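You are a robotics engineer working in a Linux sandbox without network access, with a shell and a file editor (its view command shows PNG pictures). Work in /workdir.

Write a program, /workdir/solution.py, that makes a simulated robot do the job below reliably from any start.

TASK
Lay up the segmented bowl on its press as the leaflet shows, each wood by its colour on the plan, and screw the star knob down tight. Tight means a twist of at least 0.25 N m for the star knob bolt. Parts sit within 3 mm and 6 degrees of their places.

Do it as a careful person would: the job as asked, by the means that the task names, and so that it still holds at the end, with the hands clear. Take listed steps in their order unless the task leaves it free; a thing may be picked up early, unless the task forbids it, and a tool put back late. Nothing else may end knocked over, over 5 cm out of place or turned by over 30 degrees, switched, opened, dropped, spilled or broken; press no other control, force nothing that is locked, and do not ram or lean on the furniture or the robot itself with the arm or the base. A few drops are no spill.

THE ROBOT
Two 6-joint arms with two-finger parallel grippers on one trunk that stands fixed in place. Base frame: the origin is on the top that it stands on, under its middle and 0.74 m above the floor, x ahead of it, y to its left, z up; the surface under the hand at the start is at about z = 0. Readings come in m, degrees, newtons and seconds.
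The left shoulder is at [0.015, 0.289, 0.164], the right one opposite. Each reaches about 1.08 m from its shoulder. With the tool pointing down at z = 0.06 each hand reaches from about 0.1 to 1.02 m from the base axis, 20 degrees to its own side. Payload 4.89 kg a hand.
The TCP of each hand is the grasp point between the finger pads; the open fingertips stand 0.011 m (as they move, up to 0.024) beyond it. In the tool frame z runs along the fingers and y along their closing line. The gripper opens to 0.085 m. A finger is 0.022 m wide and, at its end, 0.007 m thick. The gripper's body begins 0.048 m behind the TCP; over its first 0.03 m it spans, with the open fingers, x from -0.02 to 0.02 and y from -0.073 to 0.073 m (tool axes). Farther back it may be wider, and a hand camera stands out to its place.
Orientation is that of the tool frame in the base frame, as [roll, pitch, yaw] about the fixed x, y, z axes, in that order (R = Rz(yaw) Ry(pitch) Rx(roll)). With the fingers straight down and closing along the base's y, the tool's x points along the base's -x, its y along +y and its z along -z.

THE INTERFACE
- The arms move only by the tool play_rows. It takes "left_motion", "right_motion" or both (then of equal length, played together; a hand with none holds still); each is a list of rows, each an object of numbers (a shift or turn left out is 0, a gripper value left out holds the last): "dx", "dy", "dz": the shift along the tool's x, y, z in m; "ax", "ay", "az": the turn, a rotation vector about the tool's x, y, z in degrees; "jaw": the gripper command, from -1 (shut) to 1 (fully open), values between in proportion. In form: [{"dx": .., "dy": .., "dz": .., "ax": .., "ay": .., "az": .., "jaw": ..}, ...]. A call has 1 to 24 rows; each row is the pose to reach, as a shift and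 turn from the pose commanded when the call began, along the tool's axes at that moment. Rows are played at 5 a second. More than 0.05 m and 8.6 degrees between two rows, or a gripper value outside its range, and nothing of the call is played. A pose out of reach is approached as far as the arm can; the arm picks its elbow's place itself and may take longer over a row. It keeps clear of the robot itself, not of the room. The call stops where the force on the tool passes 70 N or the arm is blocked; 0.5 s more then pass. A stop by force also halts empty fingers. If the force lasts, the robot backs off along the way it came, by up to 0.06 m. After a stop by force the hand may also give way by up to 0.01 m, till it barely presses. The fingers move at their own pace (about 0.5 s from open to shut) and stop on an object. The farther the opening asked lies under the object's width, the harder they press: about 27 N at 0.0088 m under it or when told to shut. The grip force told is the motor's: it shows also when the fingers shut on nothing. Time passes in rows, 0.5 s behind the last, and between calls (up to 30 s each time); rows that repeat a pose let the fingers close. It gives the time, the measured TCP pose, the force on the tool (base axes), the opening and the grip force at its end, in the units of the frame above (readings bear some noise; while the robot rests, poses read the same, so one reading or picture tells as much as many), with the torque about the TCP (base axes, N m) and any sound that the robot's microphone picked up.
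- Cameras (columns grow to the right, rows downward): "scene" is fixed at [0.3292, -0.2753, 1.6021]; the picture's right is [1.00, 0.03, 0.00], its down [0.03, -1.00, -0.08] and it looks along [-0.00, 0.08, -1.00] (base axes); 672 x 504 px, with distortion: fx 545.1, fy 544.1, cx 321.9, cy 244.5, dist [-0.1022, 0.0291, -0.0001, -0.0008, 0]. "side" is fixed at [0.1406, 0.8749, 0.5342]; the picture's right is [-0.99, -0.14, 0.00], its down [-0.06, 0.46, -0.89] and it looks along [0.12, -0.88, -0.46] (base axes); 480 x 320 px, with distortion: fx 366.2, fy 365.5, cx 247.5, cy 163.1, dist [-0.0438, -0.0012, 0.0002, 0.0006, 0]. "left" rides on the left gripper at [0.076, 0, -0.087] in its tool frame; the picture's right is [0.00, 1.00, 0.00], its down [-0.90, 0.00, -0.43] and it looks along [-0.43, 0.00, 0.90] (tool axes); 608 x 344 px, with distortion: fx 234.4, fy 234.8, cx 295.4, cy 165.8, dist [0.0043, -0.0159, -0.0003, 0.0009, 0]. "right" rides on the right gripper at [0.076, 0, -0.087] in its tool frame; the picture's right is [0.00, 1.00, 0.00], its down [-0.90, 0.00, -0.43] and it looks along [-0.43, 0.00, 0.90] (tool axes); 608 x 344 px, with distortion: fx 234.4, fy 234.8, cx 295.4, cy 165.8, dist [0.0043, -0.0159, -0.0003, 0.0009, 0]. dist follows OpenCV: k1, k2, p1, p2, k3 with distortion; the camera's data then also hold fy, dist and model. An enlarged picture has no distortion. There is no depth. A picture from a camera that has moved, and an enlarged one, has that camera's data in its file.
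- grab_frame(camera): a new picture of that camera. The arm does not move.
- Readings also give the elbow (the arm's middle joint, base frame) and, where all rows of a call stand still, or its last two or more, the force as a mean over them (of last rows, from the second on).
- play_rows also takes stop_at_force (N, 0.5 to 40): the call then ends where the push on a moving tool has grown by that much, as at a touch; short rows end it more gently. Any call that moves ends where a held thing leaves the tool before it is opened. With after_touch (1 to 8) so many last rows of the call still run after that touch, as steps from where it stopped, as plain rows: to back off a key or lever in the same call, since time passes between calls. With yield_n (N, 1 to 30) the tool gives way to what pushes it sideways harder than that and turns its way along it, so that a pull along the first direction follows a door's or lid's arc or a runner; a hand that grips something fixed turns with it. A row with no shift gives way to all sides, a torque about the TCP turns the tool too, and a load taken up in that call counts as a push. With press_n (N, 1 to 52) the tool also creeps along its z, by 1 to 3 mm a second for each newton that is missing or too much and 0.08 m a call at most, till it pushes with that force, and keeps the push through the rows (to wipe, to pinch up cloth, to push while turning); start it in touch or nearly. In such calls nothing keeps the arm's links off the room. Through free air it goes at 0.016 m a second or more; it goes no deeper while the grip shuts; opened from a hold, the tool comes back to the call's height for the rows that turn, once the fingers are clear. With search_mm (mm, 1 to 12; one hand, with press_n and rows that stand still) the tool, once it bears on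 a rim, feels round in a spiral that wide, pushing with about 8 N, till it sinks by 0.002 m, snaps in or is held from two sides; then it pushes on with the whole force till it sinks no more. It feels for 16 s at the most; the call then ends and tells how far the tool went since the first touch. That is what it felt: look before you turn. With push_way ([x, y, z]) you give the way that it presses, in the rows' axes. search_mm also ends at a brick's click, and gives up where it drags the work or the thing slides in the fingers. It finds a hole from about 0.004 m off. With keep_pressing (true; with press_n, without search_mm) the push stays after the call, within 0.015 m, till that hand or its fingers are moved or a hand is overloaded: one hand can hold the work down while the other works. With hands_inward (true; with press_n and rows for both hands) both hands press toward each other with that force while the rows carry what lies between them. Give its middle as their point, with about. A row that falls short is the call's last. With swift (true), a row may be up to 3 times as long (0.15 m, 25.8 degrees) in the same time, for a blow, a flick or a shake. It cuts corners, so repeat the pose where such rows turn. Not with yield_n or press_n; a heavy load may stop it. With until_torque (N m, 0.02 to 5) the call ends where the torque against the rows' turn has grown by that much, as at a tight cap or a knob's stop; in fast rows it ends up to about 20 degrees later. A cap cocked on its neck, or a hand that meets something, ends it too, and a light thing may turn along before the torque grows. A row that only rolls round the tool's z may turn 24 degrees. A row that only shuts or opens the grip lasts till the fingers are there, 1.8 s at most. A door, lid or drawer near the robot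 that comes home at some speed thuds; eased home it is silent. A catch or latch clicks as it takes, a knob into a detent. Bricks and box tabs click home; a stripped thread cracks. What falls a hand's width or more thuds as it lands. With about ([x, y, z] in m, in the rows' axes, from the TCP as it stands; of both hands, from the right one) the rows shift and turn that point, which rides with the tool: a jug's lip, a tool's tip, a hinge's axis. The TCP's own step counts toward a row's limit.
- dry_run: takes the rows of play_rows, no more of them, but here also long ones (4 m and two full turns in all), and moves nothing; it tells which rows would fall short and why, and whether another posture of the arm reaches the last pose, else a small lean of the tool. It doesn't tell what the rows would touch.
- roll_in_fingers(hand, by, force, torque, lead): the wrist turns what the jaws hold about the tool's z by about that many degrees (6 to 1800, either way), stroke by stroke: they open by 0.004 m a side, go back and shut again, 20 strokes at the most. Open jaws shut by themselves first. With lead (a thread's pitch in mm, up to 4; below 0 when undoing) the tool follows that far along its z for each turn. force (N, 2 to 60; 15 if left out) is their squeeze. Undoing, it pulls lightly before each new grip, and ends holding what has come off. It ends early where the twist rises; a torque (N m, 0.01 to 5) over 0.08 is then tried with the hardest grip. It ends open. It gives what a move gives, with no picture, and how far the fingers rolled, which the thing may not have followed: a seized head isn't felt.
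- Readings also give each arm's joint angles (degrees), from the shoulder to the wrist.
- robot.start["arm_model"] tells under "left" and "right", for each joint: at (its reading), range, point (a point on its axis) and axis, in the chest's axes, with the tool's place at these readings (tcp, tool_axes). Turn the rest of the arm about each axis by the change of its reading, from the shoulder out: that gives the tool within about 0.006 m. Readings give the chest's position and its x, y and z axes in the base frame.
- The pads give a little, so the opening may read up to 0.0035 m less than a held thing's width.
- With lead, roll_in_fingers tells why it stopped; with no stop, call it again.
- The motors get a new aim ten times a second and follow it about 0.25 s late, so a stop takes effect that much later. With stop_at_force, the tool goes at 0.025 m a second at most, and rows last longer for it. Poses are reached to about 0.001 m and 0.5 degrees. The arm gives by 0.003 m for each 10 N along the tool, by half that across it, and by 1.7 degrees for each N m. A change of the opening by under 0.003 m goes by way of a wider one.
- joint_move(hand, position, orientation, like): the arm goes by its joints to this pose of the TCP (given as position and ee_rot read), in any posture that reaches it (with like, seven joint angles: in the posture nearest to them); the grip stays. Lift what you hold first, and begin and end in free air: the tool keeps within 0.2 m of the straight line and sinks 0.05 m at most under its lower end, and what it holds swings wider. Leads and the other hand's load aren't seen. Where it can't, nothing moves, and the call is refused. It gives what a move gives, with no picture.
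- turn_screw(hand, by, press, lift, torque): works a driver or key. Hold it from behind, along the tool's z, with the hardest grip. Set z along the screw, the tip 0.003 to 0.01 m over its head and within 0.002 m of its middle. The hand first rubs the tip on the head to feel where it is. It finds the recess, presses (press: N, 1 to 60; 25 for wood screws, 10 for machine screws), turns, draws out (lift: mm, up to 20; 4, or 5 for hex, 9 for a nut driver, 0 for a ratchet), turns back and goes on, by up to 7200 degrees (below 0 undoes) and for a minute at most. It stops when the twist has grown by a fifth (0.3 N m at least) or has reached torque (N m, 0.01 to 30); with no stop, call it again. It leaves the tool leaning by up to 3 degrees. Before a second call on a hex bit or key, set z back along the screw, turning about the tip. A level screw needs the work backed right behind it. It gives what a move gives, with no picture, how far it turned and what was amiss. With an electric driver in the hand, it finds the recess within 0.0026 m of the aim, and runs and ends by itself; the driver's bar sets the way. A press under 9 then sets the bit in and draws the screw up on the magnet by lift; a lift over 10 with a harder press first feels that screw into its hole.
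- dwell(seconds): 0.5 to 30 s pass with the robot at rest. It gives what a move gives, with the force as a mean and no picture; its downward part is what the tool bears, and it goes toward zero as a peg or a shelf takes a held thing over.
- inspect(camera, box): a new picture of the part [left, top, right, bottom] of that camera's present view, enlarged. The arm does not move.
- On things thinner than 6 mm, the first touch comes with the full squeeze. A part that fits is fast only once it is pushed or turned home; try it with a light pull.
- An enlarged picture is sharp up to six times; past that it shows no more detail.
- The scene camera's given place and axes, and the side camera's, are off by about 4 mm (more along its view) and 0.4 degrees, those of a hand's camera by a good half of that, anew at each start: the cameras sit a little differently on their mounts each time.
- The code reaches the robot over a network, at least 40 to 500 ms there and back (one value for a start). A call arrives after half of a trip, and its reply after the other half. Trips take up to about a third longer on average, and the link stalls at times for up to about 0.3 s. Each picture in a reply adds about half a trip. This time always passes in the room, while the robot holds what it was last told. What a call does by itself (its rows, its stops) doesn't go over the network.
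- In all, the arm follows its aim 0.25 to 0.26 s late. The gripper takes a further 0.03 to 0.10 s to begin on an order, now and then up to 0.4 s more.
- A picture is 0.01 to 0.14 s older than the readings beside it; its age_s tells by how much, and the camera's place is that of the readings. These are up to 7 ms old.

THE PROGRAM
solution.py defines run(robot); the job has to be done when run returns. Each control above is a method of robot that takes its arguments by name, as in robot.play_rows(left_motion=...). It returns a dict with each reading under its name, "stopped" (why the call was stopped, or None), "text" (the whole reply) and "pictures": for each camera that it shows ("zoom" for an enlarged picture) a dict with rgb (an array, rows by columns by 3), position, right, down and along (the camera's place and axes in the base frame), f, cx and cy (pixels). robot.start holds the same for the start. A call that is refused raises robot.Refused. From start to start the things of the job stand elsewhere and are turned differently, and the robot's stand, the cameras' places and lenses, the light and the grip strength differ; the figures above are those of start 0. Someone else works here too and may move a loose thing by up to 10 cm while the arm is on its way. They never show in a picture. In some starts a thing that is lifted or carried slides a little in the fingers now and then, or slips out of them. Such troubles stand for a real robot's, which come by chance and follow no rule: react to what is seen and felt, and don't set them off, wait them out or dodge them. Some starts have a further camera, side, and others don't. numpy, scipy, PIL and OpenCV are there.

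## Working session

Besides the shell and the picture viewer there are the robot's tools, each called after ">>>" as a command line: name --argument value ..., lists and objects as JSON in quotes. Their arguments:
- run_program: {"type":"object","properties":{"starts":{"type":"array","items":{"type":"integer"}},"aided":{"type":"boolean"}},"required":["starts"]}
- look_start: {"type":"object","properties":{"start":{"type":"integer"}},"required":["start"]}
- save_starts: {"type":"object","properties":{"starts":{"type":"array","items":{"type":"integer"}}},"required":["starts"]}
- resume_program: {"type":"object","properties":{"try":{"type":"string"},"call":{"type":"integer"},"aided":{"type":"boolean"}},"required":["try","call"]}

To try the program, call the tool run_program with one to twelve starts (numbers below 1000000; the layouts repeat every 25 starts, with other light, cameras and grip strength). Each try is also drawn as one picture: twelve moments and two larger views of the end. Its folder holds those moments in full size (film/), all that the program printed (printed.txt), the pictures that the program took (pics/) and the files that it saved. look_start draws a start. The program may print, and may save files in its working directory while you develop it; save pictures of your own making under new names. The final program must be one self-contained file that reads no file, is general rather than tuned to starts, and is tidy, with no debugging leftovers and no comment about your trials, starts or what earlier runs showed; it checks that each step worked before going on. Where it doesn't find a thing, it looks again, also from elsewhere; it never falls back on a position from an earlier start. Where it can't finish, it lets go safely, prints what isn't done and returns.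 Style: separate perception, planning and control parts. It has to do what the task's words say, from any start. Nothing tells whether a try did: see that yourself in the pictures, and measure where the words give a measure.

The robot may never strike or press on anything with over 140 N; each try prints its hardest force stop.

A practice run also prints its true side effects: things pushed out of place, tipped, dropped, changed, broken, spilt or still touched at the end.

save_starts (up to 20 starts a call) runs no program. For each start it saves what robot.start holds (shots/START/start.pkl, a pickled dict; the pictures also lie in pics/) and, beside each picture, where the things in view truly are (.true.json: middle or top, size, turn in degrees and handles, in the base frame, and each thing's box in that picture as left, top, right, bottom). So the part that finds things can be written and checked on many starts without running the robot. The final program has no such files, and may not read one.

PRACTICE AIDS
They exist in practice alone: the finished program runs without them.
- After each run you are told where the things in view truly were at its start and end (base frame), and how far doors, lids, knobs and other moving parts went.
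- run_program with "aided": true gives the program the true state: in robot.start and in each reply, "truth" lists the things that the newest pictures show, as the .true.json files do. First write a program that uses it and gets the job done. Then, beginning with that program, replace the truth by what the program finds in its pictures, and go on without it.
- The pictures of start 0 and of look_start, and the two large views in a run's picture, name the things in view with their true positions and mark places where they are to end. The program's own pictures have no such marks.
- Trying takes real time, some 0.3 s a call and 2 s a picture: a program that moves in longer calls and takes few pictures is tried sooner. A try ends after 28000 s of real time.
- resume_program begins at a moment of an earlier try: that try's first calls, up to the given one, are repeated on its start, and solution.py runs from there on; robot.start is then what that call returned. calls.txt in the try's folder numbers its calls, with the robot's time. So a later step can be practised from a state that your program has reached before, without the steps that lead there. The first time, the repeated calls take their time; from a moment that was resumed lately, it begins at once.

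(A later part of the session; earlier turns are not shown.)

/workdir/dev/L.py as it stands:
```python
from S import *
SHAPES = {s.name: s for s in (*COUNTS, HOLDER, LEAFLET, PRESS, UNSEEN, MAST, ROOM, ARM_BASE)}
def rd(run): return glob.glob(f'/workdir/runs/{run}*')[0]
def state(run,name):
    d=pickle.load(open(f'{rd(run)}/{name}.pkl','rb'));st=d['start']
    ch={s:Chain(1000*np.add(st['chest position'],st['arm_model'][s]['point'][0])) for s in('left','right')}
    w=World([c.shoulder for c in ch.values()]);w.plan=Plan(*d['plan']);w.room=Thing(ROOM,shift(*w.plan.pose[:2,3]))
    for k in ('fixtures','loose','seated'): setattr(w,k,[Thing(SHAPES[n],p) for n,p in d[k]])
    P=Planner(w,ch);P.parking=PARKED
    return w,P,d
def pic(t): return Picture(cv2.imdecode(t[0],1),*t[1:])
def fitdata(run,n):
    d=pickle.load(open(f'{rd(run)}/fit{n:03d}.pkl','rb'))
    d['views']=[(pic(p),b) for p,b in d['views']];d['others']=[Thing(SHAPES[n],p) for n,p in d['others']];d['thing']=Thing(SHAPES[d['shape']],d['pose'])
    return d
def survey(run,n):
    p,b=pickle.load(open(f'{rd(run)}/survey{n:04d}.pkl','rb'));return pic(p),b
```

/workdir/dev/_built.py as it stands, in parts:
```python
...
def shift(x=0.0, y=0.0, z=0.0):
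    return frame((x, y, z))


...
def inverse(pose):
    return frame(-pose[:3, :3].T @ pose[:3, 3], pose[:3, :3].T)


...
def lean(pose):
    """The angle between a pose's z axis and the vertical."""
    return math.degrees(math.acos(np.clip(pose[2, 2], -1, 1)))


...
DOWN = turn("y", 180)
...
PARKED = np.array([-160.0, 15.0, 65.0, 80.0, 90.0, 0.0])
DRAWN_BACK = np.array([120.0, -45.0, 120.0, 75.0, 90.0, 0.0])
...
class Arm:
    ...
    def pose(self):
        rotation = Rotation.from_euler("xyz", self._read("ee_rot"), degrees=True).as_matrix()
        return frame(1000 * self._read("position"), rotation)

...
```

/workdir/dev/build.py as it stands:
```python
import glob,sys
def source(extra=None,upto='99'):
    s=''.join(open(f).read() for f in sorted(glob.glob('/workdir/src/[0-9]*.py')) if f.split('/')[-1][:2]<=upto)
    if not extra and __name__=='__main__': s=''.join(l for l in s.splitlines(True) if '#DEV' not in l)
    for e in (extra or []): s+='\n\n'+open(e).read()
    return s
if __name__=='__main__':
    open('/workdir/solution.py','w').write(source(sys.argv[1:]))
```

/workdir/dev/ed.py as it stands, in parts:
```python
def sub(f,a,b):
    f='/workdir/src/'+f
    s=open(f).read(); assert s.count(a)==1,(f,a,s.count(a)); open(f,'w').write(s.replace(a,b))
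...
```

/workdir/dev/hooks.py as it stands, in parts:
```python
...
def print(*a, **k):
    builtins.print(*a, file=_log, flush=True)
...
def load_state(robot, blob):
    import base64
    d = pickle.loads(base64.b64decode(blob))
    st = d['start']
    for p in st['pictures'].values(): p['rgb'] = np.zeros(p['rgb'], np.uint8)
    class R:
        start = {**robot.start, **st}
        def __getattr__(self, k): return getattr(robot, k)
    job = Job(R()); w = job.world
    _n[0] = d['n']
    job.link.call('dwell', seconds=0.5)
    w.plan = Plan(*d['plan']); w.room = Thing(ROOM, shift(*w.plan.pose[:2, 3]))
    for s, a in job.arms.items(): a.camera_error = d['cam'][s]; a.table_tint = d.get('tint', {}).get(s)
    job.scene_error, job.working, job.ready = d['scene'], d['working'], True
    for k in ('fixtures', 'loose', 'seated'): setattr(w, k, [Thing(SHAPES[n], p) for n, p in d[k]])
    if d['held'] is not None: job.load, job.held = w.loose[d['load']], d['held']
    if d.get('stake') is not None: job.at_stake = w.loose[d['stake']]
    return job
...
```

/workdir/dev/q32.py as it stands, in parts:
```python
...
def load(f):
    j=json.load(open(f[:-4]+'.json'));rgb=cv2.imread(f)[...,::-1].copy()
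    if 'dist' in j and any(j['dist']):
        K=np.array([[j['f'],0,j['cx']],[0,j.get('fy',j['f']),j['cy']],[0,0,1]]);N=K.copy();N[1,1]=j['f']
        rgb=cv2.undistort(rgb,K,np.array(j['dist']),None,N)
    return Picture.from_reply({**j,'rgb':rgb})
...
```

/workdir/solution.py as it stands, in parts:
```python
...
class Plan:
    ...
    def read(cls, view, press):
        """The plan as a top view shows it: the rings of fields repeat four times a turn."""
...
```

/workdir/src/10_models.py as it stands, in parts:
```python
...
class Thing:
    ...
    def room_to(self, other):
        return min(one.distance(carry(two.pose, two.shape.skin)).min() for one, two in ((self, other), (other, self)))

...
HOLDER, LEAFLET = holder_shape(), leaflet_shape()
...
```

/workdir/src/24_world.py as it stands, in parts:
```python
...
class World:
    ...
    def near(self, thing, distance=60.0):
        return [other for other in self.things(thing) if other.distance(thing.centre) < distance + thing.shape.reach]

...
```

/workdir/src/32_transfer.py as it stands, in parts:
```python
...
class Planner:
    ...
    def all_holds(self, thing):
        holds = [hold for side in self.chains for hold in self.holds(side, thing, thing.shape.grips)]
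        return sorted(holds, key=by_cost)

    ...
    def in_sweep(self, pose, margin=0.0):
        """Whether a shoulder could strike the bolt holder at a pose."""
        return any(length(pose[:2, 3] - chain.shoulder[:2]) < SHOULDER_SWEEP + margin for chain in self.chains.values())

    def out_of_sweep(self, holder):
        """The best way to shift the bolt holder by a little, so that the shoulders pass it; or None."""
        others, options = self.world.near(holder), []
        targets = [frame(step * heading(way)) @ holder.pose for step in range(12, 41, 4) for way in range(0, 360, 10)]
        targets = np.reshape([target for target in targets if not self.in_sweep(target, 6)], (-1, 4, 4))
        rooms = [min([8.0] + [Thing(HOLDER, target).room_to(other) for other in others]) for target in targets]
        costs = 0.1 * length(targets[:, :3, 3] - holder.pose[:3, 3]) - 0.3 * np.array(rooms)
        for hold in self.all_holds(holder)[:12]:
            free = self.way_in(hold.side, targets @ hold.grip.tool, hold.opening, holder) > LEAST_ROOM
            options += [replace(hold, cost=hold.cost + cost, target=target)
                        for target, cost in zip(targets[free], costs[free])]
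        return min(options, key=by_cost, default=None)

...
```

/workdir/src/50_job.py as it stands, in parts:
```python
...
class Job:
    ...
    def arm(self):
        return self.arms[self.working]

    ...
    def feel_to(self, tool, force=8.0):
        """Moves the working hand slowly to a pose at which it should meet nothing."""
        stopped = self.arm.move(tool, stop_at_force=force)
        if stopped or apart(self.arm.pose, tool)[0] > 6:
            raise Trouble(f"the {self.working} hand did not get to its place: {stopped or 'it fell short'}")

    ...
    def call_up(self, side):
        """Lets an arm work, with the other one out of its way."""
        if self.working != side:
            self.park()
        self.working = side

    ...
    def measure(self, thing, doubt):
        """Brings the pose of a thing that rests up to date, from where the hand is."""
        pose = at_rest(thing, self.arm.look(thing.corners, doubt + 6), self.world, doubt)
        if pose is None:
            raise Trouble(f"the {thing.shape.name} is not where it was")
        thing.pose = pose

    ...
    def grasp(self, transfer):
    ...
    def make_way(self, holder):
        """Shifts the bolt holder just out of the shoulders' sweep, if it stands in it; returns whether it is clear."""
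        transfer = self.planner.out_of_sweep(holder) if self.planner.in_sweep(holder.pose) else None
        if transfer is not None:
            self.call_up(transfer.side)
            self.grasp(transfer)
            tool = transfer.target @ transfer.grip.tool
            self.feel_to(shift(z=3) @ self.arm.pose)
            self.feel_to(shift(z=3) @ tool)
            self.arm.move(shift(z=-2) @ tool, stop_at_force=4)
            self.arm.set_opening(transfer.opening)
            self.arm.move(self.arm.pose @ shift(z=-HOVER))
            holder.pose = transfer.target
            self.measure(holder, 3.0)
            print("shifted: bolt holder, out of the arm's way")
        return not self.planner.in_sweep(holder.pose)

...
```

```bash
cd /workdir; ls runs/029_start23 | head -50; cat runs/029_start23/printed.txt | head -40; head -60 runs/029_start23/log.txt
```

```text
calls.txt
film
film.png
fit001.jpg
fit001.pkl
fit002.jpg
fit002.pkl
fit003.jpg
fit003.pkl
fit004.jpg
fit004.pkl
fit005.jpg
fit005.pkl
fit006.jpg
fit006.pkl
fit007.jpg
fit007.pkl
fit008.jpg
fit008.pkl
fit009.jpg
fit009.pkl
fit010.jpg
fit010.pkl
fit011.jpg
fit011.pkl
fit012.jpg
fit012.pkl
fit013.jpg
fit013.pkl
fit014.jpg
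fit014.pkl
fit015.jpg
fit015.pkl
fit016.jpg
fit016.pkl
fit017.jpg
fit017.pkl
log.txt
pics
printed.txt
solution.py
state0051.pkl
state0054.pkl
state0065.pkl
state0090.pkl
state0114.pkl
state0143.pkl
state0148.pkl
survey0013.jpg
survey0013.pkl
Traceback (most recent call last):
  File "solution.py", line 2431, in run
    job.carry_out()
    ~~~~~~~~~~~~~^^
  File "solution.py", line 2419, in carry_out
    self.take_step(troubles > 0)
    ~~~~~~~~~~~~~~^^^^^^^^^^^^^^
  File "solution.py", line 2399, in take_step
    self.transfer_next(self.world.unseated()[0])
    ~~~~~~~~~~~~~~~~~~^^^^^^^^^^^^^^^^^^^^^^^^^^
  File "solution.py", line 2520, in g
    return f(self, *a, **k)
  File "solution.py", line 2253, in transfer_next
    self.pick(transfer)
    ~~~~~~~~~^^^^^^^^^^
  File "solution.py", line 2138, in pick
    self.grasp(transfer)
    ~~~~~~~~~~^^^^^^^^^^
  File "solution.py", line 2131, in grasp
    arm.settle(tool @ shift(z=-back), 0.8, 2)
    ~~~~~~~~~~^^^^^^^^^^^^^^^^^^^^^^^^^^^^^^^
  File "solution.py", line 1850, in settle
    self.move(target)
    ~~~~~~~~~^^^^^^^^
  File "solution.py", line 1842, in move
    return self.play(straight(self.pose, target, step, ROW_SWING), opening, **options)
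           ~~~~~~~~~^^^^^^^^^^^^^^^^^^^^^^^^^^^^^^^^^^^^^^^^^^^^^^^^^^^^^^^^^^^^^^^^^^
  File "solution.py", line 1832, in play
    stopped = self.link.call("play_rows", **self._rows(part, opening), **options)["stopped"]
              ~~~~~~~~~~~~~~^^^^^^^^^^^^^^^^^^^^^^^^^^^^^^^^^^^^^^^^^^^^^^^^^^^^^
  File "solution.py", line 2447, in _logged
    if r.get('time_s', 0) > LIMIT: raise SystemError('time limit of the practice run')
                                   ^^^^^^^^^^^^^^^^^^^^^^^^^^^^^^^^^^^^^^^^^^^^^^^^^^^
SystemError: time limit of the practice run

During handling of the above exception, another exception occurred:

Traceback (most recent call last):
-- transfer_next after call 51 t=100.7 real=129 cpu=29
== short cream segment left True [195.67 -14.69   0.  ] 6.0 3.4 0 28
   fit1 call54 short cream segment sup 0.00 SEARCHED(0.00) REJECTED moved [0. 0. 0. 0. 0. 0.] at [195.67 -14.69   0.  ]
trouble: the short cream segment is not where it was
-- free_hand after call 54 t=116.4 real=141 cpu=30
   survey 65 missing [] low []
-- transfer_next after call 65 t=124.8 real=165 cpu=38
== short cream segment left True [ 152.26 -100.53    0.  ] 6.0 3.3 0 28
   fit2 call68 short cream segment sup 1.00  moved [ 0.04 -0.51  0.98 -0.06  0.    0.73] at [ 152.77 -100.6     0.98]
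   fit3 call71 short cream segment sup 1.00  moved [ 0.2  -0.22  0.16 -0.02 -0.03  0.01] at [ 153.02 -100.45    1.14]
   fit4 call78 short cream segment sup 0.97  moved [-0.74 -0.04 -0.83  0.24 -0.08 -0.04] at [ 324.27 -150.31   77.97]
   fit5 call82 short cream segment sup 0.95  moved [-0.01  0.01 -0.02  0.02  0.02  0.03] at [ 321.47 -150.02   45.25]
   [87 t=164.2] play_rows [2] {'stop_at_force': 10} -> stopped in row 2 (left hand): FORCE
lowered [-0.15 -0.18  0.11  0.05  0.34  0.02]
   fit6 call90 short cream segment sup 1.00  moved [ 0.29  0.11  0.42 -0.12 -0.11  0.02] at [ 321.86 -149.62   32.97]
SEATED [ 0.14 -0.08  0.53 -0.07  0.23  0.04]
seated: short cream segment, 0.5 mm and 0.2 degrees from its place
-- transfer_next after call 90 t=166.8 real=210 cpu=40
== short cream segment left True [175.94 127.38   0.  ] 6.0 3.7 0 28
   fit7 call93 short cream segment sup 0.99  moved [-0.32 -0.48  1.07 -0.03 -0.1   0.2 ] at [176.21 126.88   1.07]
   fit8 call97 short cream segment sup 0.98  moved [ 0.09 -0.29  0.17 -0.04  0.12 -0.03] at [176.52 126.82   1.24]
   fit9 call104 short cream segment sup 0.97  moved [ 0.14  0.1  -3.32 -0.1   0.34 -0.07] at [380.11 -92.93  77.18]
   fit10 call108 short cream segment sup 0.90 SEARCHED(0.90) moved [ 0.05  0.06  0.02  0.1  -0.25  0.07] at [379.73 -92.17  43.2 ]
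   [110 t=195.1] play_rows [2] {'stop_at_force': 10} -> stopped in row 2 (left hand): FORCE
   [111 t=196.8] play_rows [5] {'press_n': 15, 'push_way': [0.0034906514152237317, -0.0017453177327606496, 0.9999923845803574]} -> 
lowered [ 0.67 -0.36 -0.75  0.1  -0.22  0.04]
   fit11 call114 short cream segment sup 0.98  moved [-0.38  0.19  1.16 -0.11  0.01 -0.06] at [380.21 -92.08  32.86]
SEATED [ 0.29 -0.17  0.41 -0.01 -0.2  -0.02]
seated: short cream segment, 0.5 mm and 0.2 degrees from its place
-- transfer_next after call 114 t=199.8 real=249 cpu=42
== short cream segment right True [124.64 226.04   0.  ] 6.0 4.1 0 28
   fit12 call119 short cream segment sup 0.99  moved [-1.22 -0.35  0.55 -0.   -0.14 -0.8 ] at [124.46 224.79   0.55]
   fit13 call123 short cream segment sup 0.99  moved [-0.1   0.05  0.41 -0.04  0.   -0.  ] at [124.37 224.71   0.96]
   fit14 call131 short cream segment sup 0.99  moved [ 0.66  0.01  0.36  0.09  0.22 -0.22] at [ 436.51 -149.86   74.86]
   fit15 call135 short cream segment sup 0.98  moved [ 0.03 -0.01  0.01 -0.04 -0.04 -0.  ] at [ 437.78 -149.34   44.08]
   [140 t=244.1] play_rows [2] {'stop_at_force': 10} -> stopped in row 2 (right hand): FORCE
lowered [-0.33 -0.05  0.22 -0.04 -0.01 -0.18]
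   fit16 call143 short cream segment sup 1.00  moved [-0.14 -0.05  0.27  0.02 -0.06  0.13] at [ 437.68 -149.57   32.95]
SEATED [-0.48 -0.11  0.5  -0.02 -0.08 -0.05]
seated: short cream segment, 0.7 mm and 0.1 degrees from its place
-- transfer_next after call 143 t=246.6 real=284 cpu=43
== short cream segment right False [115.76   0.11   0.  ] 6.0 6.0 45 28
   fit17 call146 short cream segment sup 1.00  moved [ 0.27 -0.31  0.39 -0.04  0.08  1.51] at [116.06   0.38   0.39]
-- free_hand after call 148 t=260.7 real=293 cpu=47
Traceback (most recent call last):
  File "solution.py", line 2431, in run
    job.carry_out()
    ~~~~~~~~~~~~~^^
  File "solution.py", line 2419, in carry_out
    self.take_step(troubles > 0)
    ~~~~~~~~~~~~~~^^^^^^^^^^^^^^
```

```bash
cd /workdir/dev; cat S.py; python build.py; cat > q44.py <<'E'
from L import *
np.set_printoptions(suppress=True, precision=1, linewidth=200)
w,P,d=state('029_start23','state0051')
P.parking=DRAWN_BACK
h=[t for t in w.loose if t.shape is HOLDER][0]
print(h.pose, [c.shoulder for c in P.chains.values()], P.in_sweep(h.pose))
print([(t.shape.name,t.centre, round(h.room_to(t),1)) for t in w.near(h)])
holds=P.all_holds(h); print(len(holds))
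for x in holds[:12]: print(x.side,x.cost,x.gap,lean(h.pose@x.grip.tool@DOWN))
print(P.out_of_sweep(h))
E
OMP_NUM_THREADS=1 python q44.py; grep -n "def holder_shape" -A28 ../src/10_models.py; cat ../shots/23/*scene*.true.json 2>/dev/null | head -0; ls ../shots/23
```

```text
import build
open('/workdir/dev/_built.py','w').write(build.source())
from _built import *
import pickle,json,time,glob
from sheet import sheet
np.set_printoptions(suppress=True,precision=2,linewidth=170)
[[   1.    -0.1    0.   232.1]
 [   0.1    1.     0.  -349.7]
 [   0.     0.     1.     0. ]
 [   0.     0.     0.     1. ]] [array([ 60. , 419.9, 164. ]), array([  60. , -420.1,  164. ])] True
[('arm base', array([  60. , -420.1,  115. ]), np.float64(73.0)), ('star knob bolt', array([ 206. , -319.5,   15.4]), np.float64(1.2)), ('washer', array([ 171.8, -240.2,    6.3]), np.float64(71.1))]
114
left 1.4283000949667617 6.0 0.0
left 1.4283000949667617 6.0 0.0
left 1.4283000949667617 6.0 0.0
left 1.4283000949667617 6.0 0.0
left 1.4283000949667617 6.0 0.0
left 1.4283000949667617 6.0 0.0
left 1.4283000949667617 6.0 0.0
left 1.4283000949667617 6.0 0.0
left 1.4283000949667617 6.0 0.0
left 1.4283000949667617 6.0 0.0
left 1.4283000949667617 6.0 0.0
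left 1.4283000949667617 6.0 0.0
None
250:def holder_shape():
251-    """A cone with a hole in its top; it is taken by the neck."""
252-    top = 109.0
253-    solids = [Solid(0, 40, 38), Solid(40, 70, 32), Solid(70, 90, 24), Solid(90, top - 3, 18), Solid(0, top, 16)]
254-    edges = [circle((0, 0, top), 16, 48), circle((0, 0, top), 5.5, 20)]
255-    grips = round_grips(38, top - 16) + round_grips(38, top - 13, angles=(-30, -15, 15, 30), cost=0.5)
256-    return Shape("bolt holder", "tan", solids, np.vstack(edges), grips=grips, period=0, least_support=0.55)
257-
258-
259-def leaflet_shape():
260-    """A sloping sheet on a stand; its frame lies in the middle of its lower edge."""
261-    slope = turn("y", 29)
262-    return Shape("leaflet", "mixed", [box((0, 6), (-212, 212), (0, 306), slope), box((60, 190), (-212, 212), (0, 100))],
263-                 heart=(60, 0, 105))
264-
265-
266-SHORT_DOWELS = [(-12.68, 5.75), (12.68, 5.75)]
267-SHORT_CREAM = segment_shape("short cream segment", "cream", 58.85, 35.5, 28, (8.45, -4.67, 3.35), SHORT_DOWELS)
268-SHORT_BROWN = segment_shape("short brown segment", "brown", 58.85, 35.5, 28, (8.45, -4.67, 3.35), SHORT_DOWELS)
269-LONG_RED = segment_shape("long red segment", "red", 69.3, 44.5, 30, (12.68, -6.25, 3.5), [(0, 8)])
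270-LONG_CREAM = segment_shape("long cream segment", "cream", 69.3, 44.5, 30, (12.68, -6.25, 3.5), [])
271-SEGMENTS = (SHORT_CREAM, SHORT_BROWN, LONG_RED, LONG_CREAM)
272-RING, PLATE, WASHER, BOLT = ring_shape(), plate_shape(), washer_shape(), bolt_shape()
273-HOLDER, LEAFLET = holder_shape(), leaflet_shape()
274-TURNED_PARTS = (PLATE, WASHER, BOLT)
275-PRESS = Shape("press", "mixed", [Solid(0, PLAN_HEIGHT, PRESS_RADIUS, 5), Solid(PLAN_HEIGHT, DISC_HEIGHT, 68, 5),
276-                               Solid(DISC_HEIGHT, DISC_HEIGHT + DOWEL_HEIGHT, 57, 51)], period=0)
277-DISC = Shape("base disc", "orange", PRESS.solids[1:2])
278-MAST = Shape("mast", "grey", [Solid(0, 32, 52), Solid(0, 120, 28), box((-130, 74), (-27, 27), (82, 113)),
pics
start.pkl
```

```bash
cd /workdir; ls shots/23/pics; python - <<'E'
import json,glob
for s in (15,23):
  for f in glob.glob(f'/workdir/shots/{s}/pics/*scene*.true.json'):
    d=json.load(open(f))
    items=d if isinstance(d,list) else d.get('things',d)
    for t in (items if isinstance(items,list) else items.items()):
        if 'holder' in str(t) or 'bolt' in str(t) or 'plate' in str(t): print(s,str(t)[:400])
E
grep -n "def find_loose" -B2 -A45 src/24_world.py
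```

```text
000_left.json
000_left.png
000_left.true.json
000_right.json
000_right.png
000_right.true.json
000_scene.json
000_scene.png
000_scene.true.json
000_side.json
000_side.png
000_side.true.json
126-        self.room = Thing(ROOM, shift(*self.plan.pose[:2, 3]))
127-
128:    def find_loose(self, view, balls, doubt):
129-        """Replaces what is known of the things at ease by what a top view of the whole table shows."""
130-        finder = Finder(view, balls, self.robot, doubt, self.bench)
131-        self.loose = [thing for thing in self.loose if not thing.at_ease]
132-        for thing in self.fixtures + self.seated + self.loose:
133-            finder.account_for(thing)
134-        for shapes in SEARCH_ORDER:
135-            wanted = [shape for shape in shapes if self.lacking(shape) > 0]
136-            for thing in finder.find(wanted, sum(map(self.lacking, wanted))) if wanted else ():
137-                if self.lacking(thing.shape) > 0:
138-                    self.loose.append(by_its_holes(view, thing) if thing.shape is RING else
139-                                      self.propped(thing) if thing.shape is BOLT else thing)
140-
141-    def propped(self, bolt):
142-        """A lying bolt, with its tip raised onto what is under it."""
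143-        underside = spaced((4.6, 0, -SHAFT_LENGTH), (4.6, 0, -30), 30)
144-        for angle in np.arange(0, 15, 0.5):
145-            pose = bolt.pose @ shift(21, 0, 11) @ turn("y", angle) @ shift(-21, 0, -11)
146-            if self.fixtures[0].distance(carry(pose, underside)).min() > -0.5:
147-                return Thing(BOLT, pose)
148-        return bolt
149-
150-    def forget_near(self, place):
151-        """Forgets the loose parts at a place, so that they are looked for afresh."""
152-        self.loose = [thing for thing in self.loose
153-                      if thing.shape not in COUNTS or length(thing.centre[:2] - place[:2]) > 25]
154-
155-    def seats(self, shape):
156-        """The poses in which a kind of part may go onto the press now."""
157-        if shape in TURNED_PARTS:
158-            below, height = {PLATE: (RING, RING_HEIGHT - SPIGOT_HEIGHT), WASHER: (PLATE, RECESS_FLOOR),
159-                             BOLT: (WASHER, WASHER_HEIGHT)}[shape]
160-            x, y, z = (self.plan.seats(RING)[0] if below is RING else self.on_press(below).pose)[:3, 3]
161-            return [flat(x, y, z + height, yaw) for yaw in range(0, 360, 30)]
162-        return [seat for seat in self.plan.seats(shape)
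163-                if all(length(seat[:3, 3] - thing.pose[:3, 3]) > 10 for thing in self.seated)]
164-
165-    def note_seated(self, thing):
166-        self.loose.remove(thing)
167-        self.seated.append(thing)
168-
169-    def note_loose(self, thing):
170-        self.seated.remove(thing)
171-        self.loose.append(thing)
172-
173-    def note_found(self, thing):
```

View /workdir/runs/029_start23/survey0040.jpg

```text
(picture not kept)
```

```bash
cd /workdir; python - <<'E'
import json,glob
for s in (15,23):
    d=json.load(open(f'/workdir/shots/{s}/pics/000_scene.true.json'))
    print(type(d), str(d)[:300])
    L=d if isinstance(d,list) else [v for v in d.values() if isinstance(v,list)][0]
    print([t.get('name') for t in L])
    for t in L:
        if any(k in t.get('name','') for k in ('stand','hold','knob','cone')): print(s,t)
E
tail -30 runs/027_start23/printed.txt; cat src/30_kinematics.py
```

```text
<class 'dict'> {'time_s': 0.0, 'things': [{'name': 'short cream segment', 'centre': [0.209, -0.074, 0.016], 'size': [0.059, 0.028, 0.031], 'yaw': 114.0, 'tilt': 0, 'foot_top_z': [0.0, 0.031], 'box': [306, 287, 328, 304]}, {'name': 'short brown segment', 'centre': [0.268, 0.203, 0.016], 'size': [0.059, 0.028, 0.031
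['short cream segment', 'short brown segment', 'short cream segment', 'short brown segment', 'short cream segment', 'short brown segment', 'short cream segment', 'short brown segment', 'long red segment', 'long cream segment', 'long red segment', 'long cream segment', 'long red segment', 'long cream segment', 'long red segment', 'long cream segment']
<class 'dict'> {'time_s': 0.0, 'things': [{'name': 'short cream segment', 'centre': [0.116, 0.0, 0.016], 'size': [0.059, 0.028, 0.031], 'yaw': 92.0, 'tilt': 0, 'foot_top_z': [0.0, 0.031], 'box': [317, 313, 340, 332]}, {'name': 'short brown segment', 'centre': [0.258, 0.096, 0.016], 'size': [0.059, 0.028, 0.031], '
['short cream segment', 'short brown segment', 'short cream segment', 'short brown segment', 'short cream segment', 'short brown segment', 'short cream segment', 'short brown segment', 'long red segment', 'long cream segment', 'long red segment', 'long cream segment', 'long red segment', 'long cream segment', 'long red segment', 'long cream segment']
seated: short cream segment, 0.6 mm and 0.2 degrees from its place
seated: short cream segment, 0.3 mm and 0.3 degrees from its place
seated: short cream segment, 0.8 mm and 0.1 degrees from its place
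seated: short cream segment, 0.9 mm and 0.2 degrees from its place
seated: short brown segment, 0.5 mm and 0.2 degrees from its place
seated: short brown segment, 0.7 mm and 0.2 degrees from its place
seated: short brown segment, 0.7 mm and 0.4 degrees from its place
seated: short brown segment, 0.9 mm and 0.4 degrees from its place
seated: long red segment, 1.0 mm and 0.6 degrees from its place
seated: long red segment, 0.6 mm and 0.4 degrees from its place
seated: long red segment, 0.6 mm and 0.3 degrees from its place
seated: long red segment, 1.0 mm and 0.2 degrees from its place
trouble: the right arm stopped on its way: stopped in row 1 (right hand): the held thing left the tool; the commanded pose is now the measured one
seated: long cream segment, 1.1 mm and 0.2 degrees from its place
seated: long cream segment, 0.8 mm and 0.3 degrees from its place
seated: long cream segment, 0.5 mm and 0.2 degrees from its place
seated: long cream segment, 0.3 mm and 0.5 degrees from its place
seated: rim ring, 0.8 mm and 0.1 degrees from its place
seated: pressure plate, 0.9 mm and 0.0 degrees from its place
seated: washer, 1.8 mm and 0.2 degrees from its place
tightened: star knob, by 1896 degrees to a twist of 0.56 N m
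done: the bowl is laid up and the star knob is tight


# ======================================================================================
# Planning
# ======================================================================================

JOINT_LOW = np.array([-166.0, -60.0, 12.0, -60.0, 25.0, -171.0])
JOINT_HIGH = np.array([166.0, 100.0, 160.0, 265.0, 155.0, 171.0])
UPPER_ARM, FOREARM, WRIST_OFFSET, WRIST_DROP, TOOL_LENGTH = 425.0, 392.0, 134.0, 100.0, 242.0
SHOULDER_OFFSET = 138.0
MIRROR = np.diag([1.0, -1.0, 1.0, 1.0])


class Chain:
    """The kinematics of one arm; the left one is the right one's mirror image."""

    def __init__(self, shoulder):
        self.mirror = MIRROR if shoulder[1] > 0 else np.eye(4)
        self.shoulder = np.asarray(shoulder, float)
        self.origin = carry(self.mirror, shoulder)

    def _links(self, joints):
        pan, lift, bend, nod, yaw, roll = np.radians(np.atleast_2d(joints)).T[..., None]
        ahead = np.c_[np.cos(pan), np.sin(pan), 0 * pan]
        side = np.c_[-np.sin(pan), np.cos(pan), 0 * pan]

        def pitched(angle):
            return np.sin(angle) * ahead + np.cos(angle) * UP

        normal, drop = pitched(lift + bend - nod), pitched(lift + bend - nod + np.pi / 2)
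        along = np.cos(yaw) * side - np.sin(yaw) * normal
        elbow = self.origin + UPPER_ARM * pitched(lift)
        wrist = elbow + FOREARM * pitched(lift + bend)
        hinge = wrist + WRIST_OFFSET * side + WRIST_DROP * drop
        x_axis = -drop * np.cos(roll) - np.cross(along, drop) * np.sin(roll)
        tool = np.tile(np.eye(4), (len(pan), 1, 1))
        tool[:, :3] = np.stack([x_axis, np.cross(along, x_axis), along, hinge + TOOL_LENGTH * along], -1)
        return side, drop, along, elbow, wrist, hinge, self.mirror @ tool @ self.mirror

    def tools(self, joints):
        return self._links(joints)[-1]

    def joints(self, tools):
        """The joint angles for tool poses, elbow up; rows of NaN where out of reach."""
        tools = self.mirror @ np.reshape(tools, (-1, 4, 4)) @ self.mirror
        x_axis, along = tools[:, :3, 0], tools[:, :3, 2]
        hinge = tools[:, :3, 3] - TOOL_LENGTH * along - self.origin
        with np.errstate(invalid="ignore", divide="ignore"):
            pan = np.arctan2(hinge[:, 1], hinge[:, 0]) - np.arcsin(WRIST_OFFSET / length(hinge[:, :2]))
            ahead = heading(np.degrees(pan))
            side = np.cross(UP, ahead)
            yaw = np.arccos(np.sum(along * side, 1))
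            normal = (np.cos(yaw)[:, None] * side - along) / np.sin(yaw)[:, None]
            drop = np.cross(side, normal)
            wrist = hinge - WRIST_DROP * drop
            out, up = np.sum(wrist * ahead, 1), wrist[:, 2]
            bend = np.arccos((out**2 + up**2 - UPPER_ARM**2 - FOREARM**2) / (2 * UPPER_ARM * FOREARM))
            lift = np.arctan2(out, up) - np.arctan2(FOREARM * np.sin(bend), UPPER_ARM + FOREARM * np.cos(bend))
            nod = lift + bend - np.arctan2(np.sum(normal * ahead, 1), normal[:, 2])
            roll = np.arctan2(-np.sum(x_axis * np.cross(along, drop), 1), -np.sum(x_axis * drop, 1))
            joints = np.degrees(np.c_[pan, lift, bend, nod, yaw, roll])
            joints = JOINT_LOW + (joints - JOINT_LOW) % 360
            joints[~np.all(joints <= JOINT_HIGH, 1)] = np.nan
        return joints

    def limbs(self, joints):
        """Each limb as (centres, radius) of a row of balls, for every row of joint angles."""
        side, drop, along, elbow, wrist, hinge, _ = self._links(joints)
        origin = np.broadcast_to(self.origin, side.shape)
        out = SHOULDER_OFFSET * side
        capsules = {
            "shoulder": (origin, origin + out + 15 * side, 66, 4),
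            "upper arm": (origin + out + (elbow - origin) / 8, elbow + out, 58, 8),
            "elbow": (elbow + out + 15 * side, elbow, 64, 4),
            "forearm": (elbow + 7 * side, wrist + 7 * side, 47, 10),
            "wrist 1": (wrist - 12 * side, wrist + WRIST_OFFSET * side, 45, 5),
            "wrist 2": (hinge - (WRIST_DROP + 12) * drop, hinge, 44, 4),
            "wrist 3": (hinge - 20 * along, hinge + 80 * along, 43, 4),
        }
        return {name: (carry(self.mirror, spaced(start, end, count).swapaxes(0, 1)), radius)
                for name, (start, end, radius, count) in capsules.items()}
```

```bash
cd /workdir/dev; cat > e.py <<'E'
from ed import *
sub('32_transfer.py','range(12, 41, 4)','range(12, 45, 4)')
sub('50_job.py','''            self.call_up(transfer.side)
            self.grasp(transfer)
            tool = transfer.target @ transfer.grip.tool
            self.feel_to(shift(z=3) @ self.arm.pose)
''','''            step = transfer.target @ inverse(holder.pose)
            self.call_up(transfer.side)
            self.grasp(transfer)
            tool = step @ self.arm.pose
            self.feel_to(shift(z=3) @ self.arm.pose)
''')
sub('50_job.py','''            holder.pose = transfer.target
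            self.measure(holder, 3.0)''','''            holder.pose = step @ holder.pose
            self.measure(holder, 3.0)''')
sub('../dev/hooks.py',"job.scene_error, job.working, job.ready = d['scene'], d['working'], True","job.scene_error, job.working, job.ready = d['scene'], d['working'], True; job.planner.parking = PARKED")
E
python e.py; python build.py; OMP_NUM_THREADS=1 python q44.py | tail -8; cat ed.py build.py t6.py t7.py res.py
```

```text
       [   0. ,    0. ,    1. ,    0. ],
       [   0. ,    0. ,    0. ,    1. ]])), grip=Grip(tool=array([[  1. ,   0. ,   0. ,  -0. ],
       [  0. ,  -1. ,   0. ,   0. ],
       [  0. ,   0. ,  -1. , 115.6],
       [  0. ,   0. ,   0. ,   1. ]]), width=38, cost=0.0, exact=True), gap=np.float64(6.0), cost=np.float64(3.4283000949667604), target=array([[   1. ,   -0.1,    0. ,  273.4],
       [   0.1,    1. ,    0. , -334.6],
       [   0. ,    0. ,    1. ,    0. ],
       [   0. ,    0. ,    0. ,    1. ]]))
def sub(f,a,b):
    f='/workdir/src/'+f
    s=open(f).read(); assert s.count(a)==1,(f,a,s.count(a)); open(f,'w').write(s.replace(a,b))
def between(f,a,b,new):
    f='/workdir/src/'+f
    s=open(f).read(); assert s.count(a)==1,(f,a,s.count(a)); i=s.index(a); j=len(s) if b is None else s.index(b,i)
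    open(f,'w').write(s[:i]+new+s[j:])
import glob,sys
def source(extra=None,upto='99'):
    s=''.join(open(f).read() for f in sorted(glob.glob('/workdir/src/[0-9]*.py')) if f.split('/')[-1][:2]<=upto)
    if not extra and __name__=='__main__': s=''.join(l for l in s.splitlines(True) if '#DEV' not in l)
    for e in (extra or []): s+='\n\n'+open(e).read()
    return s
if __name__=='__main__':
    open('/workdir/solution.py','w').write(source(sys.argv[1:]))
def run(robot):
    try:
        job = load_state(robot, BLOB)
        job.note_shaken(); job.free_hand(); job.survey()
        job.tighten = lambda: setattr(job, 'tight', True)
        job.carry_out()
    except Exception: print(traceback.format_exc())
    print('END real', round(_time.time() - _t0), 'cpu', round(_time.process_time()))
# stress test: lets go of loads at random points of the carry
_R = [None]
_go = Job.go
def _dropping_go(self, arm, goal, opening=None):
    if _R[0] is None: _R[0] = np.random.default_rng(int(abs(self.link.robot.start['pictures']['scene']['position'][0]) * 1e6) + SEED)
    load = self.load if arm.side == self.working else None
    if load is None or getattr(load.shape, 'drops', 0) >= 1 or _R[0].random() > (0.08 if load.shape in SEGMENTS else 0.45):
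        return _go(self, arm, goal, opening)
    load.shape.drops = getattr(load.shape, 'drops', 0) + 1
    joints = goal if goal.ndim == 1 else arm.chain.joints(goal)[0]
    space = self.planner.space(arm.side, arm.opening, load, self.held, self.other(arm).balls)
    way = space.route(arm.joints, joints)
    poses = []
    for leg in zip(way, way[1:]): poses += thinned(arm.chain.tools(space.sweep(np.array(leg), 4.0)))
    k = int(_R[0].integers(1, len(poses) + 1))
    if k > 3: arm.play(poses[:k - 3])
    rows = arm._rows(poses[max(0, k - 3):k] + [poses[k - 1]] * 4)
    r = next(iter(rows.values()))
    r[-5]['jaw'] = float(min(1, 2 * (arm.opening + 10) / 85 - 1)); r[-1]['jaw'] = -1.0
    self.link.call('play_rows', **rows)
    print('DROPPED', load.shape.name, (arm.pose @ self.held)[:3, 3], k, len(poses))
    raise Trouble('test drop')
Job.go = _dropping_go
_call2 = Link.call
def _truth(self, control, **a):
    r = _call2(self, control, **a)
    if control == 'inspect' and a.get('camera') == 'scene' and r.get('truth'):
        open('truth.txt', 'a').write(f'{_n[0]} {r["truth"]}\n')
    return r
Link.call = _truth
SEED = 2
LIMIT = 3000
# python res.py RUN STATE main.py : builds a solution that resumes from a saved state
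import sys,glob,base64,pickle,build
d=glob.glob(f'/workdir/runs/{sys.argv[1]}*')[0]
b=open(f'{d}/{sys.argv[2]}.pkl','rb').read()
open('/workdir/solution.py','w').write(build.source(['/workdir/dev/hooks.py',sys.argv[3]])+f'\nBLOB={base64.b64encode(b)!r}\n')
compile(open('/workdir/solution.py').read(),'s','exec')
print(d.split('/')[-1],'call',pickle.loads(b)['n'])
```

```bash
cd /workdir/dev; python build.py hooks.py; python -c "compile(open('/workdir/solution.py').read(),'s','exec')"
```

```text
(no output)
```

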